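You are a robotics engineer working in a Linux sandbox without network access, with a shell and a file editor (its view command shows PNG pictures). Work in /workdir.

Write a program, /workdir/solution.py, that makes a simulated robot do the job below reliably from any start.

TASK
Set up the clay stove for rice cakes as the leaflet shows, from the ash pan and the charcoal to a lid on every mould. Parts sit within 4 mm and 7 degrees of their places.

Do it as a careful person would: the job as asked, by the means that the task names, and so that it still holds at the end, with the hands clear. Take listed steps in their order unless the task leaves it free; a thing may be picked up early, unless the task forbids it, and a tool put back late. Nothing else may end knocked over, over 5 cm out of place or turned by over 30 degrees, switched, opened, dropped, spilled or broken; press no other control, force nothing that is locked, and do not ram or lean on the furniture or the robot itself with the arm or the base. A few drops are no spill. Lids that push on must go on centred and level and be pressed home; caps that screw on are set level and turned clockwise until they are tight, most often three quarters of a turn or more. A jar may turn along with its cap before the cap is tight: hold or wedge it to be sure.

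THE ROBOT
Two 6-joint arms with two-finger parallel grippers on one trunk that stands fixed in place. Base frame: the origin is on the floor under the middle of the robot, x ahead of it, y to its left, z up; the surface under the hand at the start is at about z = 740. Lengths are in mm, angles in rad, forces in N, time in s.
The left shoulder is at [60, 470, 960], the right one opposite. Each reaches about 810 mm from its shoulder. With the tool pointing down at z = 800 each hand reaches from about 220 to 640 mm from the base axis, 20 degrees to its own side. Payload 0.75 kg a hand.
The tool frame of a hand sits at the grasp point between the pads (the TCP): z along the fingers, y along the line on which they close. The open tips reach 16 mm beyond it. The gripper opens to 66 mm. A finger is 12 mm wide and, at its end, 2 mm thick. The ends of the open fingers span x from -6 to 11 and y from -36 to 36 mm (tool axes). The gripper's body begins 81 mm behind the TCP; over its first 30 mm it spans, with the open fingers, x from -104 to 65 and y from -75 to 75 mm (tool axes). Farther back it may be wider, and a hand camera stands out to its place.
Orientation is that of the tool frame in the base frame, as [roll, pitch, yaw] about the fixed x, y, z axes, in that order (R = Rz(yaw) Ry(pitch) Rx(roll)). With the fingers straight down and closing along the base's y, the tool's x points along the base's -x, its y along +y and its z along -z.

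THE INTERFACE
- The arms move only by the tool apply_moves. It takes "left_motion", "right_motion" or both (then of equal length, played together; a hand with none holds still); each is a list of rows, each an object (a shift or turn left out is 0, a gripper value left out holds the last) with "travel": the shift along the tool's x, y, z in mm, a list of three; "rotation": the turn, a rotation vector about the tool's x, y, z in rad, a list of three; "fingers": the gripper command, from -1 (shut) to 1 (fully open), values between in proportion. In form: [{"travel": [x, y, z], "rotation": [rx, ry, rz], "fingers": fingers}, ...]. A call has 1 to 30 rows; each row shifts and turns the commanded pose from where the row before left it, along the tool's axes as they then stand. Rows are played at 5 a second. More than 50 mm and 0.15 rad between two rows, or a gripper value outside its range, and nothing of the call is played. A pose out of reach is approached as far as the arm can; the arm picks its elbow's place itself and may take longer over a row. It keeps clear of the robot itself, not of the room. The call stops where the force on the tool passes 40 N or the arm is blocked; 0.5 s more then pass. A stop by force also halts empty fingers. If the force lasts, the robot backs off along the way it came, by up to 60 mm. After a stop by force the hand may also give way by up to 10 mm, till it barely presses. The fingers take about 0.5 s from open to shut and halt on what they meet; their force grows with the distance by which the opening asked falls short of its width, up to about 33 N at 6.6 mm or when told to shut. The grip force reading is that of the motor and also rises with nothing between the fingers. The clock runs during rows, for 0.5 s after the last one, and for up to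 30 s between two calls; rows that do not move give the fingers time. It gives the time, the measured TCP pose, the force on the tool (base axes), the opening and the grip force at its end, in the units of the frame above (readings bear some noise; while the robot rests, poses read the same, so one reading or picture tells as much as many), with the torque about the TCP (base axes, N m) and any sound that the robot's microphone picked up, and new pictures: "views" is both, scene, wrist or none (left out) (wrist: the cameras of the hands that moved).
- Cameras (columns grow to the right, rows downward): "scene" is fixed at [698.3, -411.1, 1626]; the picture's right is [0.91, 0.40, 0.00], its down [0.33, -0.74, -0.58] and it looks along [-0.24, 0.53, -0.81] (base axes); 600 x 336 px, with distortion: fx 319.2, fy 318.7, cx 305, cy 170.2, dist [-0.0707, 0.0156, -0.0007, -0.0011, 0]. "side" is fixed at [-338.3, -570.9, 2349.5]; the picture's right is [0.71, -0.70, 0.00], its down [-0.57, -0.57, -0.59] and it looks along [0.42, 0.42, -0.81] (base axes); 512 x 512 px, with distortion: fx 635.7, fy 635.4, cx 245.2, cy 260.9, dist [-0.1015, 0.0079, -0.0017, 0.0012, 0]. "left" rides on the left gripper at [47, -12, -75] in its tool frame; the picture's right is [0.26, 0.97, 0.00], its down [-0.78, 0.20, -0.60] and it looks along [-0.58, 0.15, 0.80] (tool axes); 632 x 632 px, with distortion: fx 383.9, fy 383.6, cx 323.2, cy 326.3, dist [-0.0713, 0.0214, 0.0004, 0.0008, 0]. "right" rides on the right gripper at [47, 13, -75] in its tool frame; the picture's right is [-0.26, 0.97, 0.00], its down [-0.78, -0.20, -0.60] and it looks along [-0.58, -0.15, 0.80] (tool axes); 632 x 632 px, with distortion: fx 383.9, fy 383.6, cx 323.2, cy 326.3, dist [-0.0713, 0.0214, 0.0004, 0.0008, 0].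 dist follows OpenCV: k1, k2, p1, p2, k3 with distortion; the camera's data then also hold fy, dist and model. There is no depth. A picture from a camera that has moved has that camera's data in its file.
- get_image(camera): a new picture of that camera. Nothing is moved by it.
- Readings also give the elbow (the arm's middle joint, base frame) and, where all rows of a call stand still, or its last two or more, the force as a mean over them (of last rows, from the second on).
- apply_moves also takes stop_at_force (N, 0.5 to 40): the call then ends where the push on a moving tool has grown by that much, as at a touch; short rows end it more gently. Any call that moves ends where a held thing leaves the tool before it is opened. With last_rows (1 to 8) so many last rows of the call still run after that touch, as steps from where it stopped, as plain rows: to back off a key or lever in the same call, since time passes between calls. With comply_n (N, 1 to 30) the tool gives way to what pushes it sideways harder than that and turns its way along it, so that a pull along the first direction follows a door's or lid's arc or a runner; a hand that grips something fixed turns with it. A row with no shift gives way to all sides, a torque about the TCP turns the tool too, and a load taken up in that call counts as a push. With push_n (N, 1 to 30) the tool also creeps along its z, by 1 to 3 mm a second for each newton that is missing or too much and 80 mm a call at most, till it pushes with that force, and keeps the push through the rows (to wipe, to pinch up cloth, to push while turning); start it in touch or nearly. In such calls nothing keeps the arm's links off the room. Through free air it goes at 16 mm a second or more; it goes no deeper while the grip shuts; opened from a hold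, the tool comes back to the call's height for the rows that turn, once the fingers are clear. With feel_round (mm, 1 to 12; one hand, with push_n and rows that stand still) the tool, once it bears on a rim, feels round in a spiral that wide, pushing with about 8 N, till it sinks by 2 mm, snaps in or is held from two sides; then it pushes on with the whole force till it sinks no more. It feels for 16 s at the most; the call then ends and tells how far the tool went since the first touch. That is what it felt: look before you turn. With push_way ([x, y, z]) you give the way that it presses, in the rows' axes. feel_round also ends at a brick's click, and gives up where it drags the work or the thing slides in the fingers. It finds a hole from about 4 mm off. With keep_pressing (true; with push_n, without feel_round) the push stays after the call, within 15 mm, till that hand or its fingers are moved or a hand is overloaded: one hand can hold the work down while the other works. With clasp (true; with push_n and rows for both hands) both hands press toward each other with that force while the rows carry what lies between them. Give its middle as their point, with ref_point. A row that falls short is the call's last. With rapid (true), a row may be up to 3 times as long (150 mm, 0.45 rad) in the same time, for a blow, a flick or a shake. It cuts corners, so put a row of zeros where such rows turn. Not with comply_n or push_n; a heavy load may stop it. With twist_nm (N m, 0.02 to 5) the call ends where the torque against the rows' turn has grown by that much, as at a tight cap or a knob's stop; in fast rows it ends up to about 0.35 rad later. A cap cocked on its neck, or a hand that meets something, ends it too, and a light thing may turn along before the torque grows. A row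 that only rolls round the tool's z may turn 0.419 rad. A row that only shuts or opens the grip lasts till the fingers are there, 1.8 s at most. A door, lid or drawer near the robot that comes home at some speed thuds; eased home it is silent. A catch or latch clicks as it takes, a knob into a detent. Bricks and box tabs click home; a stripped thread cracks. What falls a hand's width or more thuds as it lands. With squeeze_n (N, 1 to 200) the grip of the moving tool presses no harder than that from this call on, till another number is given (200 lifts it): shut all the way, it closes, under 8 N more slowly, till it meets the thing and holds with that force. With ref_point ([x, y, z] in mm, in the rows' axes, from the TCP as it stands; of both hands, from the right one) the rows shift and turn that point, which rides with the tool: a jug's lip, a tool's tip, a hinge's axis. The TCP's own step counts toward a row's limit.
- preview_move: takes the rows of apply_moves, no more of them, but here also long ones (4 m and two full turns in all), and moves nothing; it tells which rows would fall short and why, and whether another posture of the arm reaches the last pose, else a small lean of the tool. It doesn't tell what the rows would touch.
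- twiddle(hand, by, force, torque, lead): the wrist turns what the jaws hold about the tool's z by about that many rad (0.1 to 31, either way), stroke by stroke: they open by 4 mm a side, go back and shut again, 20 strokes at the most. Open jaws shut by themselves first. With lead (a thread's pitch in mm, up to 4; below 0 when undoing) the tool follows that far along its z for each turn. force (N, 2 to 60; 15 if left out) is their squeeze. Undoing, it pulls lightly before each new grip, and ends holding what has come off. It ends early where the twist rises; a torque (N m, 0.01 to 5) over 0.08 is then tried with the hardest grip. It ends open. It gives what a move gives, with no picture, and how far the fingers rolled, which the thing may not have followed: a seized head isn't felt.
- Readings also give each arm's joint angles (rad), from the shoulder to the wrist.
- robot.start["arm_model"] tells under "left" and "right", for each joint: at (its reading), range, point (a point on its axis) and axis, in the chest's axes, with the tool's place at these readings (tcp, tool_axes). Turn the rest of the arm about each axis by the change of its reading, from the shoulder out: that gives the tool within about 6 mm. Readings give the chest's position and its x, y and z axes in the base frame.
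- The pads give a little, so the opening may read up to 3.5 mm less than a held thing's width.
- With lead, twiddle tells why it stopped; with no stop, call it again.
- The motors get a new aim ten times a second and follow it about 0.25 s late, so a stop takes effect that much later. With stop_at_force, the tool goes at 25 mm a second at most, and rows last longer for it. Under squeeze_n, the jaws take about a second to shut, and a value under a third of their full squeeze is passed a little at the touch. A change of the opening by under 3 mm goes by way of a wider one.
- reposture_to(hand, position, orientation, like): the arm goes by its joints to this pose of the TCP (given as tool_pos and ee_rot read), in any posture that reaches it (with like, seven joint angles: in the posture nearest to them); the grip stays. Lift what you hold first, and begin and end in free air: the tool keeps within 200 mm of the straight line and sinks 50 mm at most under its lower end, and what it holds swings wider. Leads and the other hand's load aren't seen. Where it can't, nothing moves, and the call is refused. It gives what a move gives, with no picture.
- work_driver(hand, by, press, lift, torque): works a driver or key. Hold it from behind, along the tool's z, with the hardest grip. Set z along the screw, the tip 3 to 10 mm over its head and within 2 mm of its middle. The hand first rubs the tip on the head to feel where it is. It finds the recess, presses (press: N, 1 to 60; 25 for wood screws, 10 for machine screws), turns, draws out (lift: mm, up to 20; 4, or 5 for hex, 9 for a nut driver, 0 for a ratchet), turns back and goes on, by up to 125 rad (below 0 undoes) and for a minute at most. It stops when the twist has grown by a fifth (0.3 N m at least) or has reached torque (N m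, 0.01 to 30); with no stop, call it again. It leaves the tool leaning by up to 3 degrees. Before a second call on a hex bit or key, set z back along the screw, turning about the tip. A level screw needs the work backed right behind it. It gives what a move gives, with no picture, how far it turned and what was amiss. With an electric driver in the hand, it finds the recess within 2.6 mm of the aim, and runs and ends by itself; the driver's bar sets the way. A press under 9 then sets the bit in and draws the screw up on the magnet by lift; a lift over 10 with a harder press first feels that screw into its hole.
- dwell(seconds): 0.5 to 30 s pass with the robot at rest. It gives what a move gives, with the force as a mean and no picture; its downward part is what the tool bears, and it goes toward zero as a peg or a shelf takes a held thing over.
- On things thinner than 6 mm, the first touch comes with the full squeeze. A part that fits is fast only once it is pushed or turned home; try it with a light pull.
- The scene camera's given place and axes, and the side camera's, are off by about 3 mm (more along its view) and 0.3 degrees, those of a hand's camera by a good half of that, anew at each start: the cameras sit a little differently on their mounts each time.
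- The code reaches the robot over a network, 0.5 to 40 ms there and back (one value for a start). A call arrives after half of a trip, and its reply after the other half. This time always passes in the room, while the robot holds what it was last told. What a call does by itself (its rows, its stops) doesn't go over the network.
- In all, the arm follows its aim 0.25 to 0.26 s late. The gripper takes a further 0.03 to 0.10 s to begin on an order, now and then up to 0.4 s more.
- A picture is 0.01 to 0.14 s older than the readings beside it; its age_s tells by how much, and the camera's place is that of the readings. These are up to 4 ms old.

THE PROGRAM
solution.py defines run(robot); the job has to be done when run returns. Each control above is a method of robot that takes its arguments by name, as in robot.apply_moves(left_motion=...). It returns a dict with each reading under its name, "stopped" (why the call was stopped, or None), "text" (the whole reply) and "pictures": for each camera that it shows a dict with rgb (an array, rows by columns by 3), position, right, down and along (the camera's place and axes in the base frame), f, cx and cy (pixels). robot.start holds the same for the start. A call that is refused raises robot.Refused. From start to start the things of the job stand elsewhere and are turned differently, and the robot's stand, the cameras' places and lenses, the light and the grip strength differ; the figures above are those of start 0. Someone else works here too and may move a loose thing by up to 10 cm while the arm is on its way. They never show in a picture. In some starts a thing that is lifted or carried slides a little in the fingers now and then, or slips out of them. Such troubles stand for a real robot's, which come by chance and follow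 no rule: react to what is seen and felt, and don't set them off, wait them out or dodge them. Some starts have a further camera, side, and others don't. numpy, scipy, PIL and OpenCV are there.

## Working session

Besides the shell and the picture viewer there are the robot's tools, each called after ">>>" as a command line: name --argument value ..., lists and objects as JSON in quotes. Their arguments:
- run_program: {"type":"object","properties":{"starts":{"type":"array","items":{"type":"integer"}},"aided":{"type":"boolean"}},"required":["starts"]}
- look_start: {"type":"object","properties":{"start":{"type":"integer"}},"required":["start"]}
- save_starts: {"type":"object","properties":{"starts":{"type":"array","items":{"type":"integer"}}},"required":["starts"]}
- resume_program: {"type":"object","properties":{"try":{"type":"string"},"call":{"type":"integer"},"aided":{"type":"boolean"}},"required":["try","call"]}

Start 0 reads:
clock: 0.0
left_tool_pos: [379.0, 327.5, 1084.3]
left_ee_rot: [3.14, -0.009, -3.142]
left_force: [-0.1, -1.0, -0.1]
left_wrist_torque: [-0.01, 0.03, 0.04]
left_opening: 66.1
left_grip_force: 0.0
left_joint angles: [0.419, -0.026, 0.0, 1.52, 0.002, 1.656, 0.417]
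left_elbow: [106.9, 449.0, 1259.9]
right_tool_pos: [339.9, -97.9, 992.4]
right_ee_rot: [-3.131, -0.007, -3.142]
right_force: [-0.8, -0.1, -0.2]
right_wrist_torque: [-0.02, -0.02, -0.01]
right_opening: 65.6
right_grip_force: 0.0
right_joint angles: [0.927, 0.389, 0.0, 1.258, -0.002, 1.508, 0.925]
right_elbow: [160.9, -332.5, 1215.5]
chest position: [0.2, 0.0, 959.9]
chest axes: [[1.0, 0.0, 0.0], [0.0, 1.0, 0.0], [0.0, 0.0, 1.0]]
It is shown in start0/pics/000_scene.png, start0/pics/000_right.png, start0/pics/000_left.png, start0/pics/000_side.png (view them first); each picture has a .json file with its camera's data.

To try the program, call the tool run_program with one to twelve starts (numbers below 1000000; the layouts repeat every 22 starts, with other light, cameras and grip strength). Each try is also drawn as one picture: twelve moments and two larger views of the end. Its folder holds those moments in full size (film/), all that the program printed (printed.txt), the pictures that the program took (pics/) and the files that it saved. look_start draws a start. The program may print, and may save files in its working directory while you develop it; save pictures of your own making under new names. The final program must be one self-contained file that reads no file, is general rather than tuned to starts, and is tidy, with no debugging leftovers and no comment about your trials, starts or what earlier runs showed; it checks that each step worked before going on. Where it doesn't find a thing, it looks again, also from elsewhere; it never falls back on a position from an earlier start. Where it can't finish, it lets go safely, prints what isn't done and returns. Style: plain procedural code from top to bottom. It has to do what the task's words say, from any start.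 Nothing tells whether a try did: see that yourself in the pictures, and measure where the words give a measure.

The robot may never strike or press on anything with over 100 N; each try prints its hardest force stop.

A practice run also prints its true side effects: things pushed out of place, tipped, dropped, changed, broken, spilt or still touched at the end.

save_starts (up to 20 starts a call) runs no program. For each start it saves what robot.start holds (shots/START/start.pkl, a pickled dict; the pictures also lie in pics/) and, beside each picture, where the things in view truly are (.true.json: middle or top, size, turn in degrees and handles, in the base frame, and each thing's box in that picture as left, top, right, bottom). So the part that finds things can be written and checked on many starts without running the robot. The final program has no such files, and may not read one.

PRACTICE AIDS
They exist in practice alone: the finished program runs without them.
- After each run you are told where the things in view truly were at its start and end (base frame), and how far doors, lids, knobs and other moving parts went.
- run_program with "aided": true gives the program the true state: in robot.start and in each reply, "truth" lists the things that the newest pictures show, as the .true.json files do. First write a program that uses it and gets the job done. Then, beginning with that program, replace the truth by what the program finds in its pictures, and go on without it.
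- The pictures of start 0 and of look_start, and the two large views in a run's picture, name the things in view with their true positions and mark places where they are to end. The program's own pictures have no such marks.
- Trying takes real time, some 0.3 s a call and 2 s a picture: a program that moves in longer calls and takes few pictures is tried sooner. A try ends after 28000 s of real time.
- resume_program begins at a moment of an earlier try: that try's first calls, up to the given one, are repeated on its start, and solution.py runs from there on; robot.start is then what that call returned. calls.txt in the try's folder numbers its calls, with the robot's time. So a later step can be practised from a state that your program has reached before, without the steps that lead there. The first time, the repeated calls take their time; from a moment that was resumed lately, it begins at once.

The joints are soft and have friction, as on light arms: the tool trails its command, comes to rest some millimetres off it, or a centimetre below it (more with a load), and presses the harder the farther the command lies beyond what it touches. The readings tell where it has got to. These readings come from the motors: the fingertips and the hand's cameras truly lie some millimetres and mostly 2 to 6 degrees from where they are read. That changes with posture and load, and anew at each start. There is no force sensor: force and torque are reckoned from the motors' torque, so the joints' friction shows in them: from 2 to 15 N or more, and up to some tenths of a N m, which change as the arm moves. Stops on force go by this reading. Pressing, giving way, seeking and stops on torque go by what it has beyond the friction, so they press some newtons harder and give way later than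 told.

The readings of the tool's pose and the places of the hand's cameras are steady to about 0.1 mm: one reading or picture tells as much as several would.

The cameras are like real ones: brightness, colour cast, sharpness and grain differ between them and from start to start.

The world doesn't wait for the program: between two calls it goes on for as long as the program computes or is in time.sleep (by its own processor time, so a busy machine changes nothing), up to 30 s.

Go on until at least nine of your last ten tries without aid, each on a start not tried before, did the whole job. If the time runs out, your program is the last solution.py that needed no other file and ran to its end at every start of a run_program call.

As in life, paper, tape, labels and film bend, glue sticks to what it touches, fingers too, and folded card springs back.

```bash
cd /workdir; ls -laR . | head -50; nproc; free -g; python3 -c "import numpy, scipy, cv2, PIL; print(numpy.__version__, scipy.__version__, cv2.__version__, PIL.__version__)"; for f in start0/pics/*.json; do echo $f; cat $f; echo; done
```

```text
.:
total 16
drwxr-xr-x  4 agent agent 4096 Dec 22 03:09 .
drwxr-xr-x 22 root  root  4096 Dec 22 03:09 ..
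drwxr-xr-x  2 agent agent 4096 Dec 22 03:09 pics
drwxr-xr-x  3 agent agent 4096 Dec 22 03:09 start0

./pics:
total 8
drwxr-xr-x 2 agent agent 4096 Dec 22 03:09 .
drwxr-xr-x 4 agent agent 4096 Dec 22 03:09 ..

./start0:
total 12
drwxr-xr-x 3 agent agent 4096 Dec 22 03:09 .
drwxr-xr-x 4 agent agent 4096 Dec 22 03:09 ..
drwxr-xr-x 2 agent agent 4096 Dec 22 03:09 pics

./start0/pics:
total 1624
drwxr-xr-x 2 agent agent   4096 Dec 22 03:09 .
drwxr-xr-x 3 agent agent   4096 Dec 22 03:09 ..
-rw-r--r-- 1 agent agent    274 Jan  1  1970 000_left.json
-rw-r--r-- 1 agent agent 479779 Jan  1  1970 000_left.png
-rw-r--r-- 1 agent agent    275 Jan  1  1970 000_right.json
-rw-r--r-- 1 agent agent 477478 Jan  1  1970 000_right.png
-rw-r--r-- 1 agent agent    275 Jan  1  1970 000_scene.json
-rw-r--r-- 1 agent agent 290843 Jan  1  1970 000_scene.png
-rw-r--r-- 1 agent agent    275 Jan  1  1970 000_side.json
-rw-r--r-- 1 agent agent 379134 Jan  1  1970 000_side.png
2
               total        used        free      shared  buff/cache   available
Mem:               3           0           3           0           0           3
Swap:              0           0           0
2.3.5 1.16.1 4.12.0 12.3.0
start0/pics/000_left.json
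{"position": [332.0, 314.6, 1160.5], "right": [-0.2553, 0.9668, 0.0036], "down": [0.7811, 0.2041, 0.5902], "along": [0.5699, 0.1535, -0.8072], "f": 383.9, "cx": 323.2, "cy": 326.3, "fy": 383.6, "dist": [-0.0713, 0.0214, 0.0004, 0.0008, 0], "model": "radial", "age_s": 0.029}
start0/pics/000_right.json
{"position": [293.4, -85.1, 1068.9], "right": [0.2553, 0.9668, -0.0135], "down": [0.7798, -0.1977, 0.594], "along": [0.5716, -0.1622, -0.8044], "f": 383.9, "cx": 323.2, "cy": 326.3, "fy": 383.6, "dist": [-0.0713, 0.0214, 0.0004, 0.0008, 0], "model": "radial", "age_s": 0.028}
start0/pics/000_scene.json
{"position": [698.3, -411.1, 1626.0], "right": [0.9145, 0.4045, 0.0], "down": [0.329, -0.7438, -0.5818], "along": [-0.2354, 0.5321, -0.8133], "f": 319.2, "cx": 305.0, "cy": 170.2, "fy": 318.7, "dist": [-0.0707, 0.0156, -0.0007, -0.0011, 0], "model": "radial", "age_s": 0.043}
start0/pics/000_side.json
{"position": [-338.3, -570.9, 2349.5], "right": [0.7093, -0.7049, 0.0], "down": [-0.5683, -0.5718, -0.5916], "along": [0.417, 0.4196, -0.8062], "f": 635.7, "cx": 245.2, "cy": 260.9, "fy": 635.4, "dist": [-0.1015, 0.0079, -0.0017, 0.0012, 0], "model": "radial", "age_s": 0.02}
```

View /workdir/start0/pics/000_scene.png

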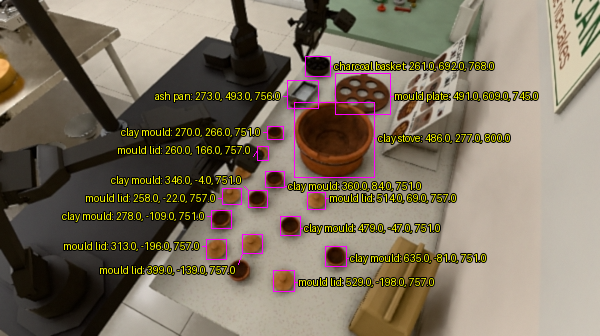

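View /workdir/start0/pics/000_right.png

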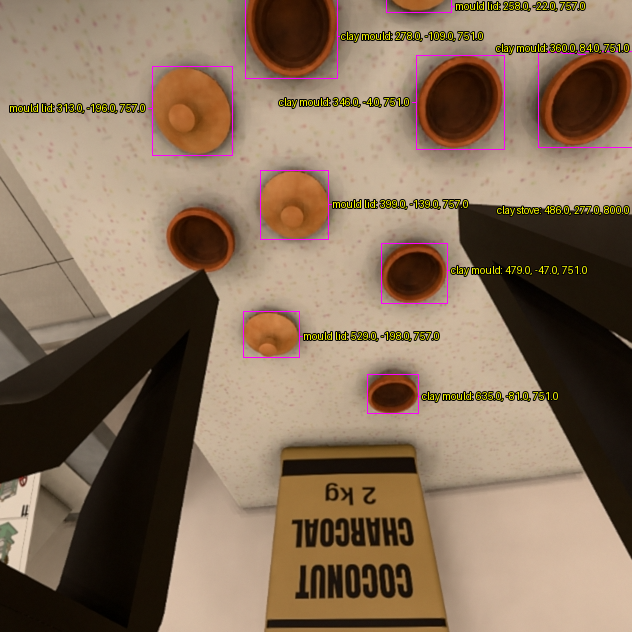

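View /workdir/start0/pics/000_left.png

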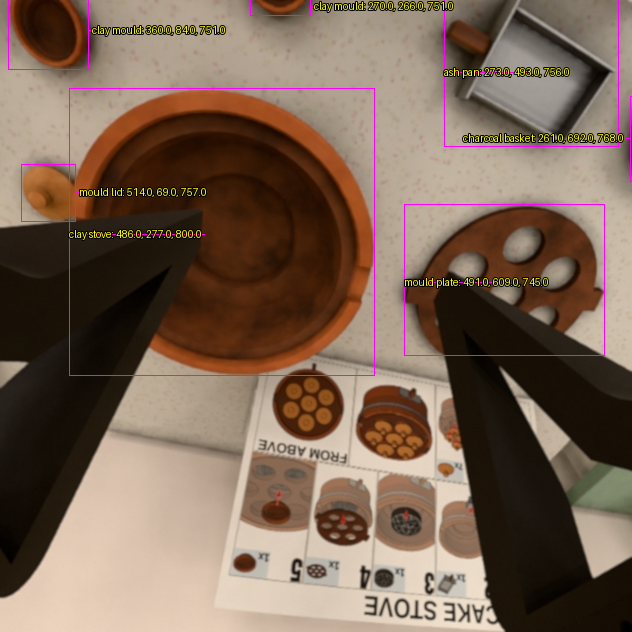

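View /workdir/start0/pics/000_side.png

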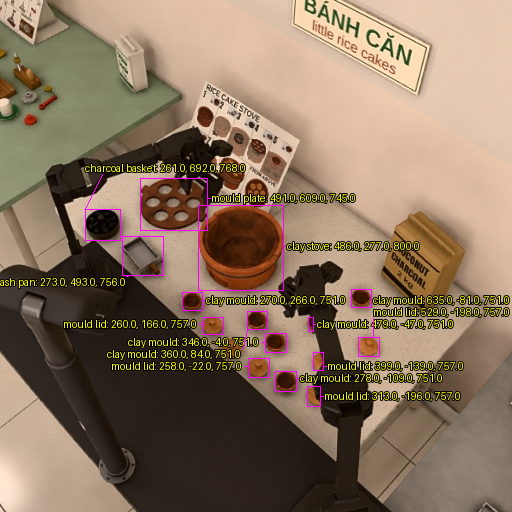

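>>> save_starts --starts '[0,1,2,3,4,5,6,7,8,9,10,11]'

```text
shots/0: start.pkl, pics/000_scene.true.json, pics/000_right.true.json, pics/000_left.true.json, pics/000_side.true.json
shots/1: start.pkl, pics/000_scene.true.json, pics/000_right.true.json, pics/000_left.true.json, pics/000_side.true.json
shots/2: start.pkl, pics/000_scene.true.json, pics/000_right.true.json, pics/000_left.true.json, pics/000_side.true.json
shots/3: start.pkl, pics/000_scene.true.json, pics/000_right.true.json, pics/000_left.true.json, pics/000_side.true.json
shots/4: start.pkl, pics/000_scene.true.json, pics/000_right.true.json, pics/000_left.true.json, pics/000_side.true.json
shots/5: start.pkl, pics/000_scene.true.json, pics/000_right.true.json, pics/000_left.true.json, pics/000_side.true.json
shots/6: start.pkl, pics/000_scene.true.json, pics/000_right.true.json, pics/000_left.true.json, pics/000_side.true.json
shots/7: start.pkl, pics/000_scene.true.json, pics/000_right.true.json, pics/000_left.true.json, pics/000_side.true.json
shots/8: start.pkl, pics/000_scene.true.json, pics/000_right.true.json, pics/000_left.true.json, pics/000_side.true.json
shots/9: start.pkl, pics/000_scene.true.json, pics/000_right.true.json, pics/000_left.true.json, pics/000_side.true.json
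shots/10: start.pkl, pics/000_scene.true.json, pics/000_right.true.json, pics/000_left.true.json, pics/000_side.true.json
shots/11: start.pkl, pics/000_scene.true.json, pics/000_right.true.json, pics/000_left.true.json, pics/000_side.true.json
```

>>> save_starts --starts '[12,13,14,15,16,17,18,19,20,21]'

```text
shots/12: start.pkl, pics/000_scene.true.json, pics/000_right.true.json, pics/000_left.true.json, pics/000_side.true.json
shots/13: start.pkl, pics/000_scene.true.json, pics/000_right.true.json, pics/000_left.true.json, pics/000_side.true.json
shots/14: start.pkl, pics/000_scene.true.json, pics/000_right.true.json, pics/000_left.true.json, pics/000_side.true.json
shots/15: start.pkl, pics/000_scene.true.json, pics/000_right.true.json, pics/000_left.true.json, pics/000_side.true.json
shots/16: start.pkl, pics/000_scene.true.json, pics/000_right.true.json, pics/000_left.true.json, pics/000_side.true.json
shots/17: start.pkl, pics/000_scene.true.json, pics/000_right.true.json, pics/000_left.true.json, pics/000_side.true.json
shots/18: start.pkl, pics/000_scene.true.json, pics/000_right.true.json, pics/000_left.true.json, pics/000_side.true.json
shots/19: start.pkl, pics/000_scene.true.json, pics/000_right.true.json, pics/000_left.true.json, pics/000_side.true.json
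shots/20: start.pkl, pics/000_scene.true.json, pics/000_right.true.json, pics/000_left.true.json, pics/000_side.true.json
shots/21: start.pkl, pics/000_scene.true.json, pics/000_right.true.json, pics/000_left.true.json, pics/000_side.true.json
```

```bash
cd /workdir; ls shots/0 shots/0/pics; python3 -c "
import pickle, json
d=pickle.load(open('shots/0/start.pkl','rb'))
for k,v in d.items():
    if k=='pictures':
        for c,p in v.items(): print(c,{a:(b if a!='rgb' else b.shape) for a,b in p.items()})
    else: print(k, str(v)[:2500])
t=json.load(open('shots/0/pics/000_side.true.json'))
print(json.dumps(t)[:5000])
"
```

```text
shots/0:
pics
start.pkl

shots/0/pics:
000_left.json
000_left.png
000_left.true.json
000_right.json
000_right.png
000_right.true.json
000_scene.json
000_scene.png
000_scene.true.json
000_side.json
000_side.png
000_side.true.json
stopped None
text clock: 0.0
left_tool_pos: [379.0, 327.5, 1084.3]
left_ee_rot: [3.14, -0.009, -3.142]
left_force: [-0.1, -1.0, -0.1]
left_wrist_torque: [-0.01, 0.03, 0.04]
left_opening: 66.1
left_grip_force: 0.0
left_joint angles: [0.419, -0.026, 0.0, 1.52, 0.002, 1.656, 0.417]
left_elbow: [106.9, 449.0, 1259.9]
right_tool_pos: [339.9, -97.9, 992.4]
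right_ee_rot: [-3.131, -0.007, -3.142]
right_force: [-0.8, -0.1, -0.2]
right_wrist_torque: [-0.02, -0.02, -0.01]
right_opening: 65.6
right_grip_force: 0.0
right_joint angles: [0.927, 0.389, 0.0, 1.258, -0.002, 1.508, 0.925]
right_elbow: [160.9, -332.5, 1215.5]
chest position: [0.2, 0.0, 959.9]
chest axes: [[1.0, 0.0, 0.0], [0.0, 1.0, 0.0], [0.0, 0.0, 1.0]]
clock 0.0
left_tool_pos [379.0, 327.5, 1084.3]
left_ee_rot [3.14, -0.009, -3.142]
left_force [-0.1, -1.0, -0.1]
left_wrist_torque [-0.01, 0.03, 0.04]
left_opening 66.1
left_grip_force 0.0
left_joint angles [0.419, -0.026, 0.0, 1.52, 0.002, 1.656, 0.417]
left_elbow [106.9, 449.0, 1259.9]
right_tool_pos [339.9, -97.9, 992.4]
right_ee_rot [-3.131, -0.007, -3.142]
right_force [-0.8, -0.1, -0.2]
right_wrist_torque [-0.02, -0.02, -0.01]
right_opening 65.6
right_grip_force 0.0
right_joint angles [0.927, 0.389, 0.0, 1.258, -0.002, 1.508, 0.925]
right_elbow [160.9, -332.5, 1215.5]
chest position [0.2, 0.0, 959.9]
chest axes [[1.0, 0.0, 0.0], [0.0, 1.0, 0.0], [0.0, 0.0, 1.0]]
scene {'position': array([ 698.3, -411.1, 1626. ]), 'right': array([0.9145, 0.4045, 0.    ]), 'down': array([ 0.329 , -0.7438, -0.5818]), 'along': array([-0.2354,  0.5321, -0.8133]), 'f': 319.2, 'cx': 305.0, 'cy': 170.2, 'fy': 318.7, 'dist': array([-0.0707,  0.0156, -0.0007, -0.0011,  0.    ]), 'model': 'radial', 'age_s': 0.043, 'rgb': (336, 600, 3)}
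right {'position': array([ 293.4,  -85.1, 1068.9]), 'right': array([ 0.2553,  0.9668, -0.0135]), 'down': array([ 0.7798, -0.1977,  0.594 ]), 'along': array([ 0.5716, -0.1622, -0.8044]), 'f': 383.9, 'cx': 323.2, 'cy': 326.3, 'fy': 383.6, 'dist': array([-0.0713,  0.0214,  0.0004,  0.0008,  0.    ]), 'model': 'radial', 'age_s': 0.028, 'rgb': (632, 632, 3)}
left {'position': array([ 332. ,  314.6, 1160.5]), 'right': array([-0.2553,  0.9668,  0.0036]), 'down': array([0.7811, 0.2041, 0.5902]), 'along': array([ 0.5699,  0.1535, -0.8072]), 'f': 383.9, 'cx': 323.2, 'cy': 326.3, 'fy': 383.6, 'dist': array([-0.0713,  0.0214,  0.0004,  0.0008,  0.    ]), 'model': 'radial', 'age_s': 0.029, 'rgb': (632, 632, 3)}
side {'position': array([-338.3, -570.9, 2349.5]), 'right': array([ 0.7093, -0.7049,  0.    ]), 'down': array([-0.5683, -0.5718, -0.5916]), 'along': array([ 0.417 ,  0.4196, -0.8062]), 'f': 635.7, 'cx': 245.2, 'cy': 260.9, 'fy': 635.4, 'dist': array([-0.1015,  0.0079, -0.0017,  0.0012,  0.    ]), 'model': 'radial', 'age_s': 0.02, 'rgb': (512, 512, 3)}
arm_model {'left': {'at': [0.41905, -0.02531, 0.0, 1.52071, 0.00175, 1.65579, 0.41748], 'range': [[-3.05433, 3.05433], [-1.81514, 1.22173], [0.0, 0.0], [0.03491, 3.10669], [-3.05433, 3.05433], [-1.8326, 2.19911], [-3.05433, 3.05433]], 'point': [[60.0, 470.0, -48.0], [60.0, 470.0, 0.0], [60.0, 470.0, 0.0], [107.4, 448.9, 301.4], [289.6, 367.7, 316.5], [380.7, 327.1, 324.0], [379.7, 327.4, 219.3]], 'axis': [[0.0, 0.0, -1.0], [0.4069, 0.9135, 0.0], [0.0, 0.0, 0.0], [0.4069, 0.9135, 0.0], [-0.9109, 0.4057, -0.0754], [0.407, 0.9134, -0.0017], [0.0094, -0.0023, 1.0]], 'slides': [False, False, False, False, False, False, False], 'tcp': [378.9, 327.6, 124.3], 'tool_axes': [[-1.0, 0.0009, 0.0086], [0.0009, 1.0, 0.0023], [-0.0086, 0.0023,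 -1.0]]}, 'right': {'at': [0.92625, 0.38921, 0.0, 1.25768, -0.00087, 1.50779, 0.92537], 'range': [[-3.05433, 3.05433], [-1.81514, 1.22173], [0.0, 0.0], [0.03491, 3.10669], [-3.05433, 3.05433], [-1.8326, 2.19911], [-3.05433, 3.05433]], 'point': [[60.0, -470.0, -48.1], [60.0, -470.0, 0.0], [60.0, -470.0, 0.0], [161.5, -335.0, 255.0], [281.3, -175.5, 239.7], [341.2, -95.8, 232.1], [340.5, -97.0, 127.4]], 'axis': [[0.0, 0.0, 1.0], [-0.7994, 0.6008, 0.0], [0.0, 0.0, 0.0], [-0.7994, 0.6008, 0.0], [0.5991, 0.7971, -0.0761], [-0.7994, 0.6008, -0.0009], [-0.0071, -0.0111, -0.9999]], 'slides': [False, False, False, False, False, False, False], 'tcp': [339.9, -98.0, 32.4], 'tool_axes': [[-1.0, -0.0002, 0.0063], [-0.0003, 0.9999, -0.0111], [-0.0063, -0.0111, -0.9999]]}}
{"time_s": 0.0, "things": [{"name": "clay stove", "centre": [486.0, 277.0, 800.0], "size": [253.0, 253.0, 121.0], "yaw": -85.0, "tilt": 0, "foot_top_z": [740.0, 861.0], "box": [198, 205, 283, 290]}, {"name": "ash pan", "centre": [273.0, 493.0, 756.0], "size": [84.0, 155.0, 32.0], "yaw": -6.0, "tilt": 0, "foot_top_z": [740.0, 772.0], "box": [122, 236, 163, 275]}, {"name": "charcoal basket", "centre": [261.0, 692.0, 768.0], "size": [110.0, 110.0, 57.0], "yaw": 138.0, "tilt": 0, "foot_top_z": [740.0, 797.0], "box": [85, 209, 120, 240]}, {"name": "mould plate", "centre": [491.0, 609.0, 745.0], "size": [254.0, 221.0, 11.0], "yaw": -77.0, "tilt": 0, "foot_top_z": [740.0, 751.0], "box": [140, 178, 207, 230]}, {"name": "clay mould", "centre": [270.0, 266.0, 751.0], "size": [56.0, 56.0, 23.0], "yaw": -61.0, "tilt": 0, "foot_top_z": [740.0, 763.0], "box": [182, 292, 202, 310]}, {"name": "mould lid", "centre": [258.0, -22.0, 757.0], "size": [58.0, 58.0, 35.0], "yaw": -52.0, "tilt": 0, "foot_top_z": [740.0, 775.0], "box": [248,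 358, 269, 377]}, {"name": "clay mould", "centre": [278.0, -109.0, 751.0], "size": [56.0, 56.0, 23.0], "yaw": -95.0, "tilt": 0, "foot_top_z": [740.0, 763.0], "box": [275, 371, 296, 391]}, {"name": "mould lid", "centre": [260.0, 166.0, 757.0], "size": [58.0, 58.0, 35.0], "yaw": -103.0, "tilt": 0, "foot_top_z": [740.0, 775.0], "box": [203, 317, 223, 334]}, {"name": "clay mould", "centre": [346.0, -4.0, 751.0], "size": [56.0, 56.0, 23.0], "yaw": -86.0, "tilt": 0, "foot_top_z": [740.0, 763.0], "box": [265, 333, 286, 352]}, {"name": "mould lid", "centre": [399.0, -139.0, 757.0], "size": [58.0, 58.0, 35.0], "yaw": -101.0, "tilt": 0, "foot_top_z": [740.0, 775.0], "box": [313, 352, 323, 370]}, {"name": "clay mould", "centre": [360.0, 84.0, 751.0], "size": [56.0, 56.0, 23.0], "yaw": -92.0, "tilt": 0, "foot_top_z": [740.0, 763.0], "box": [247, 311, 267, 329]}, {"name": "mould lid", "centre": [313.0, -196.0, 757.0], "size": [58.0, 58.0, 35.0], "yaw": -81.0, "tilt": 0, "foot_top_z": [740.0, 775.0], "box": [307, 386, 320, 406]}, {"name": "clay mould", "centre": [479.0, -47.0, 751.0], "size": [56.0, 56.0, 23.0], "yaw": -42.0, "tilt": 0, "foot_top_z": [740.0, 763.0], "box": [308, 317, 313, 331]}, {"name": "mould lid", "centre": [514.0, 69.0, 757.0], "size": [58.0, 58.0, 35.0], "yaw": -90.0, "tilt": 0, "foot_top_z": [740.0, 775.0]}, {"name": "clay mould", "centre": [635.0, -81.0, 751.0], "size": [56.0, 56.0, 23.0], "yaw": -171.0, "tilt": 0, "foot_top_z": [740.0, 763.0], "box": [351, 289, 371, 307]}, {"name": "mould lid", "centre": [529.0, -198.0, 757.0], "size": [58.0, 58.0, 35.0], "yaw": 41.0, "tilt": 0, "foot_top_z": [740.0, 775.0], "box": [358, 337, 379, 356]}]}
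```

```bash
cd /workdir; mkdir -p tmp; cat > tmp/summ.py <<'E'
import pickle, json, glob, numpy as np
for s in range(22):
    d=pickle.load(open(f'shots/{s}/start.pkl','rb'))
    th={}
    for f in glob.glob(f'shots/{s}/pics/*.true.json'):
        for t in json.load(open(f))['things']:
            th[(t['name'],tuple(t['centre']))]=t
    big=[t for t in th.values() if t['name'] not in('clay mould','mould lid')]
    m=np.array([t['centre'] for t in th.values() if t['name']=='clay mould']); l=np.array([t['centre'] for t in th.values() if t['name']=='mould lid'])
    a=np.vstack([m,l])
    dd=np.linalg.norm(a[:,None,:2]-a[None,:,:2],axis=2)+np.eye(len(a))*1e3
    print(s,list(d['pictures']), 'sh',np.round(d['arm_model']['left']['point'][1]),np.round(d['chest position']), len(m),len(l),a.min(0)[:2],a.max(0)[:2],'mind',round(dd.min()))
    print('    ',' | '.join(f"{t['name'].split()[-1]} {[int(x) for x in t['centre']]} {int(t['yaw'])} {[int(x) for x in t['size']]}" for t in sorted(big,key=lambda t:t['name'])), [t['size'] for t in th.values() if t['name']=='clay mould'][0], [t['size'] for t in th.values() if t['name']=='mould lid'][0])
E
python3 tmp/summ.py
python3 -c "
from PIL import Image
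ims=[Image.open(f'shots/{s}/pics/000_scene.png') for s in range(12)]
print([i.size for i in ims])
W=Image.new('RGB',(1800,4*340))
for i,im in enumerate(ims): W.paste(im,((i%3)*600,(i//3)*340))
W.save('tmp/m.png')
"
```

```text
0 ['scene', 'right', 'left', 'side'] sh [ 60. 470.   0.] [  0.   0. 960.] 6 6 [ 258. -198.] [635. 266.] mind 89
     pan [273, 493, 756] -6 [84, 155, 32] | basket [261, 692, 768] 138 [110, 110, 57] | stove [486, 277, 800] -85 [253, 253, 121] | plate [491, 609, 745] -77 [254, 221, 11] [56.0, 56.0, 23.0] [58.0, 58.0, 35.0]
1 ['scene', 'right', 'left', 'side'] sh [ 60. 470.   0.] [  0.   0. 960.] 6 6 [ 242. -509.] [ 716. -152.] mind 87
     pan [272, 227, 756] 1 [84, 155, 32] | basket [269, 510, 768] -78 [110, 110, 57] | stove [467, 16, 800] 92 [253, 253, 121] | plate [494, 368, 745] 74 [254, 221, 11] [56.0, 56.0, 23.0] [58.0, 58.0, 35.0]
2 ['scene', 'right', 'left', 'side'] sh [ 60. 470.   0.] [  0.  -0. 960.] 6 6 [ 239. -262.] [661. 243.] mind 82
     pan [280, 388, 756] 6 [84, 155, 32] | basket [299, 718, 768] -2 [110, 110, 57] | stove [492, 214, 800] -95 [253, 253, 121] | plate [516, 522, 745] -88 [254, 221, 11] [56.0, 56.0, 23.0] [58.0, 58.0, 35.0]
3 ['scene', 'right', 'left', 'side'] sh [ 60. 470.   0.] [  0.   0. 960.] 6 6 [ 266. -141.] [653. 396.] mind 77
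     pan [293, 634, 756] 8 [84, 155, 32] | basket [279, 886, 768] -154 [110, 110, 57] | stove [484, 375, 800] 87 [253, 253, 121] | plate [483, 667, 745] -88 [254, 221, 11] [56.0, 56.0, 23.0] [58.0, 58.0, 35.0]
4 ['scene', 'right', 'left', 'side'] sh [ 60. 470.   0.] [  0.  -0. 960.] 6 6 [ 202. -313.] [632. 129.] mind 84
     pan [292, 444, 756] -1 [84, 155, 32] | basket [327, 664, 768] -171 [110, 110, 57] | stove [473, 170, 800] -87 [253, 253, 121] | plate [496, 447, 745] -90 [254, 221, 11] [56.0, 56.0, 23.0] [58.0, 58.0, 35.0]
5 ['scene', 'right', 'left', 'side'] sh [ 60. 470.   0.] [ -0.   0. 960.] 6 6 [ 290. -142.] [715. 272.] mind 95
     pan [359, 624, 756] 17 [84, 155, 32] | basket [366, 860, 768] -94 [110, 110, 57] | stove [537, 385, 800] -90 [253, 253, 121] | plate [562, 714, 745] 87 [254, 221, 11] [56.0, 56.0, 23.0] [58.0, 58.0, 35.0]
6 ['scene', 'right', 'left', 'side'] sh [ 60. 470.   0.] [  0.   0. 960.] 6 6 [ 256. -255.] [611. 173.] mind 90
     pan [260, 439, 756] 5 [84, 155, 32] | basket [274, 726, 768] 97 [110, 110, 57] | stove [457, 249, 800] 179 [253, 253, 121] | plate [480, 598, 745] -82 [254, 221, 11] [56.0, 56.0, 23.0] [58.0, 58.0, 35.0]
7 ['scene', 'right', 'left', 'side'] sh [ 60. 470.   0.] [ -0.  -0. 960.] 6 6 [ 244. -189.] [667. 385.] mind 80
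     pan [260, 596, 756] 3 [84, 155, 32] | basket [279, 810, 768] 9 [110, 110, 57] | stove [499, 285, 800] -90 [253, 253, 121] | plate [472, 689, 745] 89 [254, 221, 11] [56.0, 56.0, 23.0] [58.0, 58.0, 35.0]
8 ['scene', 'right', 'left', 'side'] sh [ 60. 470.   0.] [  0.   0. 960.] 6 6 [ 255. -232.] [666. 325.] mind 102
     pan [261, 509, 756] 10 [84, 155, 32] | basket [252, 721, 768] -67 [110, 110, 57] | stove [467, 349, 800] -92 [253, 253, 121] | plate [486, 700, 745] -106 [254, 221, 11] [56.0, 56.0, 23.0] [58.0, 58.0, 35.0]
9 ['scene', 'right', 'left', 'side'] sh [ 60. 470.   0.] [ -0.   0. 960.] 6 6 [ 235. -248.] [668. 459.] mind 84
     pan [294, 614, 756] 2 [84, 155, 32] | basket [294, 822, 768] -71 [110, 110, 57] | stove [490, 314, 800] -87 [253, 253, 121] | plate [485, 600, 745] -96 [254, 221, 11] [56.0, 56.0, 23.0] [58.0, 58.0, 35.0]
10 ['scene', 'right', 'left', 'side'] sh [ 60. 470.   0.] [  0.   0. 960.] 6 6 [ 256. -204.] [709. 252.] mind 92
     pan [277, 556, 756] -25 [84, 155, 32] | basket [289, 733, 768] -88 [110, 110, 57] | stove [492, 320, 800] -91 [253, 253, 121] | plate [488, 611, 745] -91 [254, 221, 11] [56.0, 56.0, 23.0] [58.0, 58.0, 35.0]
11 ['scene', 'right', 'left', 'side'] sh [ 60. 470.   0.] [  0.   0. 960.] 6 6 [ 271. -348.] [654. 253.] mind 90
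     pan [270, 444, 756] 11 [84, 155, 32] | basket [281, 624, 768] -132 [110, 110, 57] | stove [466, 166, 800] -86 [253, 253, 121] | plate [498, 471, 745] -86 [254, 221, 11] [56.0, 56.0, 23.0] [58.0, 58.0, 35.0]
12 ['scene', 'right', 'left', 'side'] sh [ 60. 470.   0.] [ -0.   0. 960.] 6 6 [ 256. -245.] [702. 239.] mind 76
     pan [281, 325, 756] 176 [84, 155, 32] | basket [337, 806, 768] 6 [110, 110, 57] | stove [476, 307, 800] -88 [253, 253, 121] | plate [430, 594, 745] -180 [254, 221, 11] [56.0, 56.0, 23.0] [58.0, 58.0, 35.0]
13 ['scene', 'right', 'left', 'side'] sh [ 60. 470.   0.] [  0.  -0. 960.] 6 6 [ 252. -191.] [640. 202.] mind 91
     pan [289, 505, 756] 0 [84, 155, 32] | basket [267, 712, 768] 165 [110, 110, 57] | stove [468, 268, 800] -88 [253, 253, 121] | plate [481, 597, 745] -86 [254, 221, 11] [56.0, 56.0, 23.0] [58.0, 58.0, 35.0]
14 ['scene', 'right', 'left', 'side'] sh [ 60. 470.   0.] [  0.  -0. 960.] 6 6 [ 253. -177.] [676. 353.] mind 100
     pan [290, 570, 756] -16 [84, 155, 32] | basket [281, 783, 768] -95 [110, 110, 57] | stove [455, 295, 800] -90 [253, 253, 121] | plate [506, 622, 745] -93 [254, 221, 11] [56.0, 56.0, 23.0] [58.0, 58.0, 35.0]
15 ['scene', 'right', 'left', 'side'] sh [ 60. 470.   0.] [ -0.   0. 960.] 6 6 [ 235. -297.] [667. 300.] mind 82
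     pan [286, 442, 756] -167 [84, 155, 32] | basket [288, 706, 768] -103 [110, 110, 57] | stove [487, 246, 800] -91 [253, 253, 121] | plate [502, 583, 745] -97 [254, 221, 11] [56.0, 56.0, 23.0] [58.0, 58.0, 35.0]
16 ['scene', 'right', 'left', 'side'] sh [ 60. 470.   0.] [  0.  -0. 960.] 6 6 [ 248. -233.] [645. 224.] mind 81
     pan [243, 478, 756] 1 [84, 155, 32] | basket [284, 706, 768] 83 [110, 110, 57] | stove [441, 281, 800] -86 [253, 253, 121] | plate [487, 577, 745] -93 [254, 221, 11] [56.0, 56.0, 23.0] [58.0, 58.0, 35.0]
17 ['scene', 'right', 'left', 'side'] sh [ 60. 470.   0.] [ -0.   0. 960.] 6 6 [ 249. -159.] [729. 253.] mind 84
     pan [272, 505, 756] -12 [84, 155, 32] | basket [298, 726, 768] -6 [110, 110, 57] | stove [481, 348, 800] -88 [253, 253, 121] | plate [496, 688, 745] 89 [254, 221, 11] [56.0, 56.0, 23.0] [58.0, 58.0, 35.0]
18 ['scene', 'right', 'left', 'side'] sh [ 60. 470.   0.] [ -0.   0. 960.] 6 6 [ 301. -351.] [677. 144.] mind 86
     pan [316, 418, 756] -4 [84, 155, 32] | basket [383, 660, 768] -154 [110, 110, 57] | stove [554, 141, 800] -90 [253, 253, 121] | plate [532, 449, 745] 176 [254, 221, 11] [56.0, 56.0, 23.0] [58.0, 58.0, 35.0]
19 ['scene', 'right', 'left', 'side'] sh [ 60. 470.   0.] [  0.   0. 960.] 7 5 [ 260. -290.] [616. 199.] mind 81
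     pan [317, 455, 756] 9 [84, 155, 32] | basket [288, 648, 768] 119 [110, 110, 57] | stove [495, 219, 800] -94 [253, 253, 121] | plate [504, 542, 745] -91 [254, 221, 11] [56.0, 56.0, 23.0] [58.0, 58.0, 35.0]
20 ['scene', 'right', 'left', 'side'] sh [ 60. 470.   0.] [ -0.   0. 960.] 6 6 [ 262. -288.] [674. 263.] mind 88
     pan [259, 434, 756] -19 [84, 155, 32] | basket [279, 622, 768] 117 [110, 110, 57] | stove [474, 229, 800] -86 [253, 253, 121] | plate [489, 546, 745] -92 [254, 221, 11] [56.0, 56.0, 23.0] [58.0, 58.0, 35.0]
21 ['scene', 'right', 'left', 'side'] sh [ 60. 470.   0.] [  0.  -0. 960.] 6 6 [ 247. -183.] [674. 291.] mind 88
     pan [239, 452, 756] 180 [84, 155, 32] | basket [308, 822, 768] 78 [110, 110, 57] | stove [436, 341, 800] -90 [253, 253, 121] | plate [480, 610, 745] -90 [254, 221, 11] [56.0, 56.0, 23.0] [58.0, 58.0, 35.0]
[(600, 336), (600, 336), (600, 336), (600, 336), (600, 336), (600, 336), (600, 336), (600, 336), (600, 336), (600, 336), (600, 336), (600, 336)]
```

View /workdir/tmp/m.png

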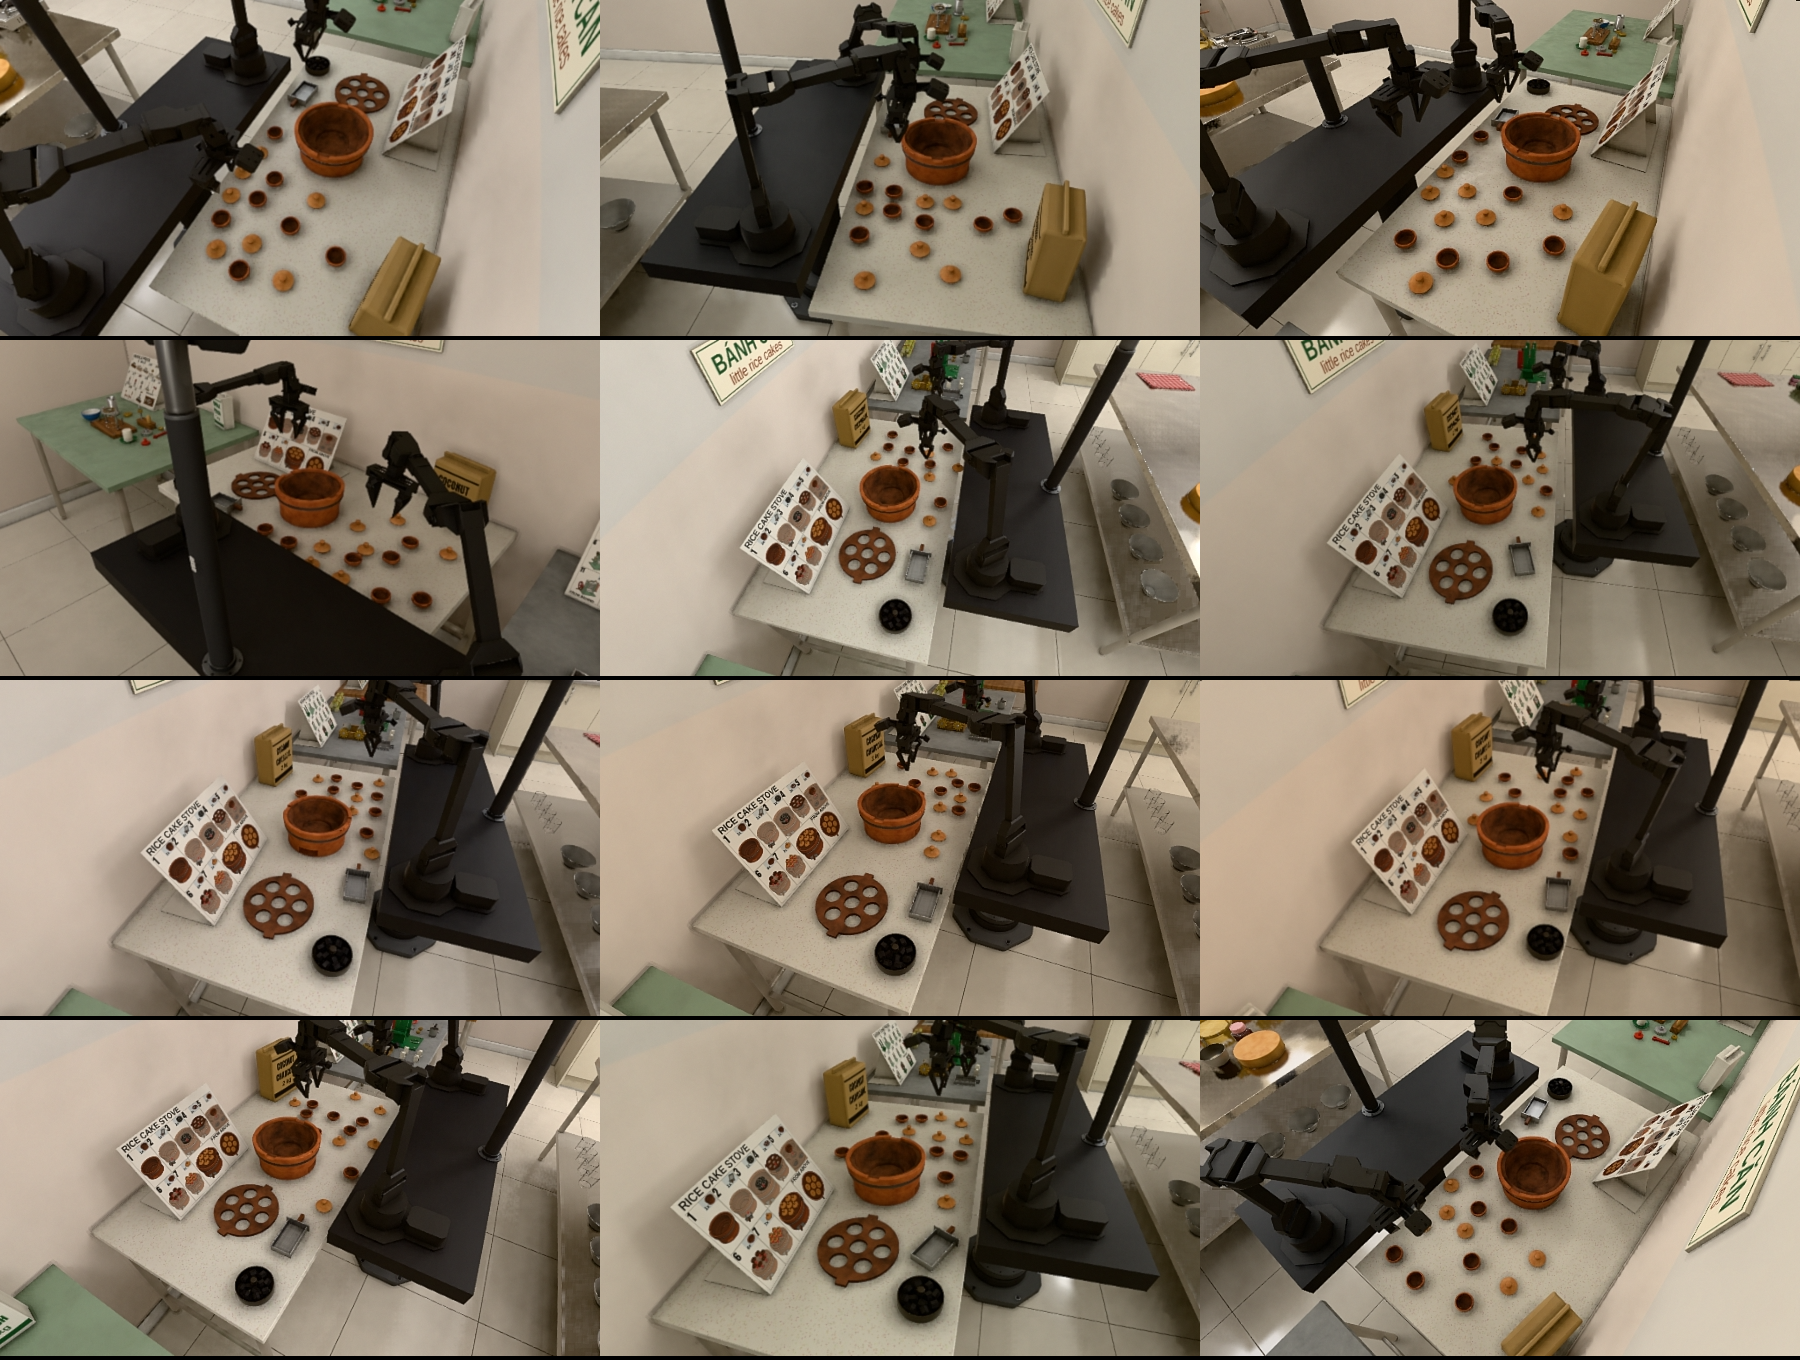

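```bash
cd /workdir; cat > tmp/base.py <<'E'
import numpy as np, cv2, pickle
from scipy.spatial.transform import Rotation as Rot
def pose_of(r,h):
    return np.array(r[h+'_tool_pos'],float), Rot.from_euler('xyz',r[h+'_ee_rot']).as_matrix()
def tool_R(yaw,pitch):
    # heading yaw (deg), pitch: 0 = straight down, 90 = level
    R0=np.diag([-1.,1,-1])
    return Rot.from_euler('z',yaw,degrees=True).as_matrix()@Rot.from_euler('y',-pitch,degrees=True).as_matrix()@R0
def rows_to(p0,R0,p1,R1,step=40,astep=0.13,fingers=None):
    rv=Rot.from_matrix(R0.T@R1).as_rotvec()
    n=max(1,int(np.ceil(max(np.linalg.norm(p1-p0)/step,np.linalg.norm(rv)/astep))))
    rows=[];R=R0
    for i in range(n):
        row={'travel':(R.T@(p1-p0)/n).tolist(),'rotation':(rv/n).tolist()}
        if fingers is not None: row['fingers']=fingers
        rows.append(row); R=R@Rot.from_rotvec(rv/n).as_matrix()
    return rows
E
cat tmp/base.py > solution.py; cat >> solution.py <<'E'
def run(robot):
    r=robot.start
    cmd={h:pose_of(r,h) for h in('left','right')}
    log=[]
    def go(h,p,R,views='wrist',**k):
        p=np.array(p,float)
        rows=rows_to(*cmd[h],p,R)
        while rows:
            r=robot.apply_moves(**{h+'_motion':rows[:30]},views=views if len(rows)<=30 else 'none',**k); rows=rows[30:]
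        cmd[h]=(p,R)
        q,Q=pose_of(r,h)
        print(h,'cmd',p,'err',np.round(q-p,1),np.round(np.degrees(Rot.from_matrix(Q@R.T).as_rotvec()),2),r[h+'_force'],r[h+'_joint angles'],r['stopped'],r['clock'])
        log.append(r)
        return r
    r=go('left',[480,480,1050],tool_R(0,20))
    print(r['text'])
    print({k:v for k,v in r.items() if k not in('pictures','text')})
    go('left',[560,440,1030],tool_R(0,15))
    go('left',[580,540,1000],tool_R(0,15))
    go('left',[580,400,1000],tool_R(0,15))
    go('left',[480,600,900],tool_R(0,-15))
    go('left',[300,500,900],tool_R(0,-25))
    go('left',[300,690,900],tool_R(30,-25))
    go('left',[300,690,840],tool_R(30,-5))
    go('left',[300,500,1000],tool_R(0,-5))
    go('left',[486,277,980],tool_R(-20,-20))
    go('left',[300,277,980],tool_R(-20,0))
    go('left',[290,277,830],tool_R(-10,10))
    pickle.dump(log,open('log.pkl','wb'))
E
```

```text
(no output)
```

>>> run_program --starts '[0]' --aided true

```text
start 0: the program ran to its end; ended at 19 s after 12 calls; force stops 0; side effects: none; picture: runs/003_start0/film.png
truly, at the start (base frame, mm): clay stove middle [486.0, 277.0, 800.0], turned -85.0 degrees; ash pan middle [273.0, 493.0, 756.0], turned -6.0 degrees; charcoal basket middle [261.0, 692.0, 768.0], turned 138.0 degrees; mould plate middle [491.0, 609.0, 745.0], turned -77.0 degrees; clay mould middle [270.0, 266.0, 751.0], turned -61.0 degrees; mould lid middle [258.0, -22.0, 757.0], turned -52.0 degrees; clay mould middle [278.0, -109.0, 751.0], turned -95.0 degrees; mould lid middle [260.0, 166.0, 757.0], turned -103.0 degrees; clay mould middle [346.0, -4.0, 751.0], turned -86.0 degrees; mould lid middle [399.0, -139.0, 757.0], turned -101.0 degrees; clay mould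 middle [360.0, 84.0, 751.0], turned -92.0 degrees; mould lid middle [313.0, -196.0, 757.0], turned -81.0 degrees; clay mould middle [479.0, -47.0, 751.0], turned -42.0 degrees; mould lid middle [514.0, 69.0, 757.0], turned -90.0 degrees; clay mould middle [635.0, -81.0, 751.0], turned -171.0 degrees; mould lid middle [529.0, -198.0, 757.0], turned 41.0 degrees
truly, at the end (base frame, mm): clay stove middle [486.0, 277.0, 800.0], turned -85.0 degrees; ash pan middle [273.0, 493.0, 756.0], turned -6.0 degrees; charcoal basket middle [261.0, 692.0, 768.0], turned 138.0 degrees; mould plate middle [491.0, 609.0, 745.0], turned -77.0 degrees; clay mould middle [270.0, 266.0, 751.0], turned -61.0 degrees; mould lid middle [258.0, -22.0, 757.0], turned -52.0 degrees; clay mould middle [278.0, -109.0, 751.0], turned -95.0 degrees; mould lid middle [260.0, 166.0, 757.0], turned -103.0 degrees; clay mould middle [346.0, -4.0, 751.0], turned -86.0 degrees; mould lid middle [399.0, -139.0, 757.0], turned -101.0 degrees; clay mould middle [360.0, 84.0, 751.0], turned -92.0 degrees; mould lid middle [313.0, -196.0, 757.0], turned -81.0 degrees; clay mould middle [479.0, -47.0, 751.0], turned -42.0 degrees; mould lid middle [514.0, 69.0, 757.0], turned -90.0 degrees; clay mould middle [635.0, -81.0, 751.0], turned -171.0 degrees; mould lid middle [529.0, -198.0, 757.0], turned 41.0 degrees
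35.0], 'yaw': -101.0, 'tilt': 0, 'foot_top_z': [740.0, 775.0]}, {'name': 'clay mould', 'centre': [360.0, 84.0, 751.0], 'size': [56.0, 56.0, 23.0], 'yaw': -92.0, 'tilt': 0, 'foot_top_z': [740.0, 763.0]}, {'name': 'mould lid', 'centre': [313.0, -196.0, 757.0], 'size': [58.0, 58.0, 35.0], 'yaw': -81.0, 'tilt': 0, 'foot_top_z': [740.0, 775.0]}, {'name': 'clay mould', 'centre': [479.0, -47.0, 751.0], 'size': [56.0, 56.0, 23.0], 'yaw': -42.0, 'tilt': 0, 'foot_top_z': [740.0, 763.0]}, {'name': 'mould lid', 'centre': [514.0, 69.0, 757.0], 'size': [58.0, 58.0, 35.0], 'yaw': -90.0, 'tilt': 0, 'foot_top_z': [740.0, 775.0]}, {'name': 'clay mould', 'centre': [635.0, -81.0, 751.0], 'size': [56.0, 56.0, 23.0], 'yaw': -171.0, 'tilt': 0, 'foot_top_z': [740.0, 763.0]}, {'name': 'mould lid', 'centre': [529.0, -198.0, 757.0], 'size': [58.0, 58.0, 35.0], 'yaw': 41.0, 'tilt': 0, 'foot_top_z': [740.0, 775.0]}]}
left cmd [ 560.  440. 1030.] err [-4.   1.   1.2] [-0.2  -0.18  0.04] [-10.8, 1.2, -4.1] [0.063, 0.297, 0.0, 1.292, -0.014, 1.29, 0.066] None 2.7
left cmd [ 580.  540. 1000.] err [-3.8 -2.9  0.6] [-0.37  0.39  0.11] [-12.3, -1.9, -2.3] [-0.145, 0.4, 0.0, 1.236, 0.045, 1.257, -0.154] None 3.9
left cmd [ 580.  400. 1000.] err [-0.8  0.7  2.4] [-0.36 -0.07  0.11] [-12.4, 1.7, -4.8] [0.145, 0.403, 0.0, 1.223, -0.033, 1.253, 0.152] None 5.2
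left cmd [480. 600. 900.] err [ 1.6 -3.7  0.5] [-0.7  -0.5   0.22] [-12.7, -3.4, -0.7] [-0.267, 0.534, 0.0, 1.354, -0.056, 1.501, -0.255] None 7.2
left cmd [300. 500. 900.] err [ 2.3  1.4 -3.3] [-0.65  0.78  0.05] [9.7, 1.6, -2.1] [-0.101, 0.096, 0.0, 2.103, -0.035, 1.393, -0.089] None 9.0
left cmd [300. 690. 900.] err [-1.3 -2.9 -0.1] [-0.33 -0.54 -0.43] [-7.2, -5.9, -0.4] [-0.696, 0.295, 0.0, 1.792, -0.066, 1.482, -0.162] None 10.5
left cmd [300. 690. 840.] err [-0.5 -3.6 -8.1] [-1.95  1.04  0.01] [7.1, 5.8, -4.5] [-0.731, 0.243, 0.0, 2.089, -0.005, 0.934, -0.206] None 11.7
left cmd [ 300.  500. 1000.] err [-1.8  1.  -8.6] [-0.72  0.9   0.39] [1.1, 1.1, -6.2] [-0.129, -0.293, 0.0, 2.114, 0.0, 1.426, -0.122] None 13.6
left cmd [486. 277. 980.] err [-1.4  3.   2.4] [-0.13 -0.26  0.5 ] [-13.0, 6.0, -4.3] [0.41, 0.667, 0.0, 0.864, 0.026, 1.953, 0.075] None 15.8
left cmd [300. 277. 980.] err [ 0.8 -0.5 -3.1] [ 0.63  0.62 -0.09] [8.5, -5.9, 1.6] [0.677, -0.113, 0.0, 1.981, -0.002, 1.29, 0.326] None 17.4
left cmd [290. 277. 830.] err [ 2.7 -1.2  5.8] [-0.45 -0.41  0.1 ] [1.1, -0.7, 5.4] [0.759, 0.044, 0.0, 2.374, -0.176, 0.574, 0.728] None 18.8
```

```bash
cd /workdir; ls runs/003_start0 runs/003_start0/pics runs/003_start0/film; head -c 900 runs/003_start0/printed.txt; cat runs/003_start0/calls.txt | head -5
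cat > tmp/mont.py <<'E'
import sys
from PIL import Image
out=sys.argv[1]; cols=int(sys.argv[2]); sc=float(sys.argv[3]); fs=sys.argv[4:]
ims=[Image.open(f).convert('RGB') for f in fs]
ims=[i.resize((int(i.width*sc),int(i.height*sc)),Image.LANCZOS) for i in ims]
w=max(i.width for i in ims);h=max(i.height for i in ims)
W=Image.new('RGB',(w*cols,h*((len(ims)+cols-1)//cols)))
for k,i in enumerate(ims): W.paste(i,((k%cols)*w,(k//cols)*h))
W.save(out)
E
```

```text
runs/003_start0:
calls.txt
film
film.png
log.pkl
pics
printed.txt
solution.py

runs/003_start0/film:
00_0s.png
01_0s.png
02_5s.png
03_5s.png
04_5s.png
05_11s.png
06_11s.png
07_16s.png
08_16s.png
09_16s.png
10_19s.png
11_19s.png

runs/003_start0/pics:
000_left.json
000_left.png
000_right.json
000_right.png
000_scene.json
000_scene.png
000_side.json
000_side.png
001_left.json
001_left.png
002_left.json
002_left.png
003_left.json
003_left.png
004_left.json
004_left.png
006_left.json
006_left.png
007_left.json
007_left.png
008_left.json
008_left.png
010_left.json
010_left.png
011_left.json
011_left.png
012_left.json
012_left.png
014_left.json
014_left.png
015_left.json
015_left.png
left cmd [ 480.  480. 1050.] err [-1.4 -2.1  4.9] [ 0.02 -0.11  0.1 ] [-0.3, -0.1, 3.1] [-0.023, -0.03, 0.0, 1.663, 0.009, 1.157, -0.023] None 1.6
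clock: 1.6
left_tool_pos: [478.6, 477.9, 1054.9]
left_ee_rot: [-3.142, 0.351, -3.14]
left_force: [-0.3, -0.1, 3.1]
left_wrist_torque: [0.05, 0.26, 0.03]
left_opening: 66.1
left_grip_force: 0.0
left_joint angles: [-0.023, -0.03, 0.0, 1.663, 0.009, 1.157, -0.023]
left_elbow: [111.2, 469.1, 1263.4]
right_tool_pos: [339.8, -98.2, 992.6]
right_ee_rot: [-3.129, -0.007, -3.142]
right_force: [-3.6, -4.5, -2.4]
right_wrist_torque: [0.18, -0.13, 0.01]
right_opening: 65.6
right_grip_force: 0.1
right_joint angles: [0.927, 0.389, 0.0, 1.257, -0.002, 1.51, 0.925]
right_elbow: [160.9, -332.5, 1215.5]
left joints allow a turn about the tool's z of: [2.967, -2.967]
chest position: [0.2, 0.0, 959.9]
chest axes: [[1.0, 0.0, 0.0], [0.0, 1.0, 0.0], [0.0, 0.0, 1.0]1 1.6 s apply_moves
2 2.7 s apply_moves
3 3.9 s apply_moves
4 5.2 s apply_moves
5 7.2 s apply_moves
```

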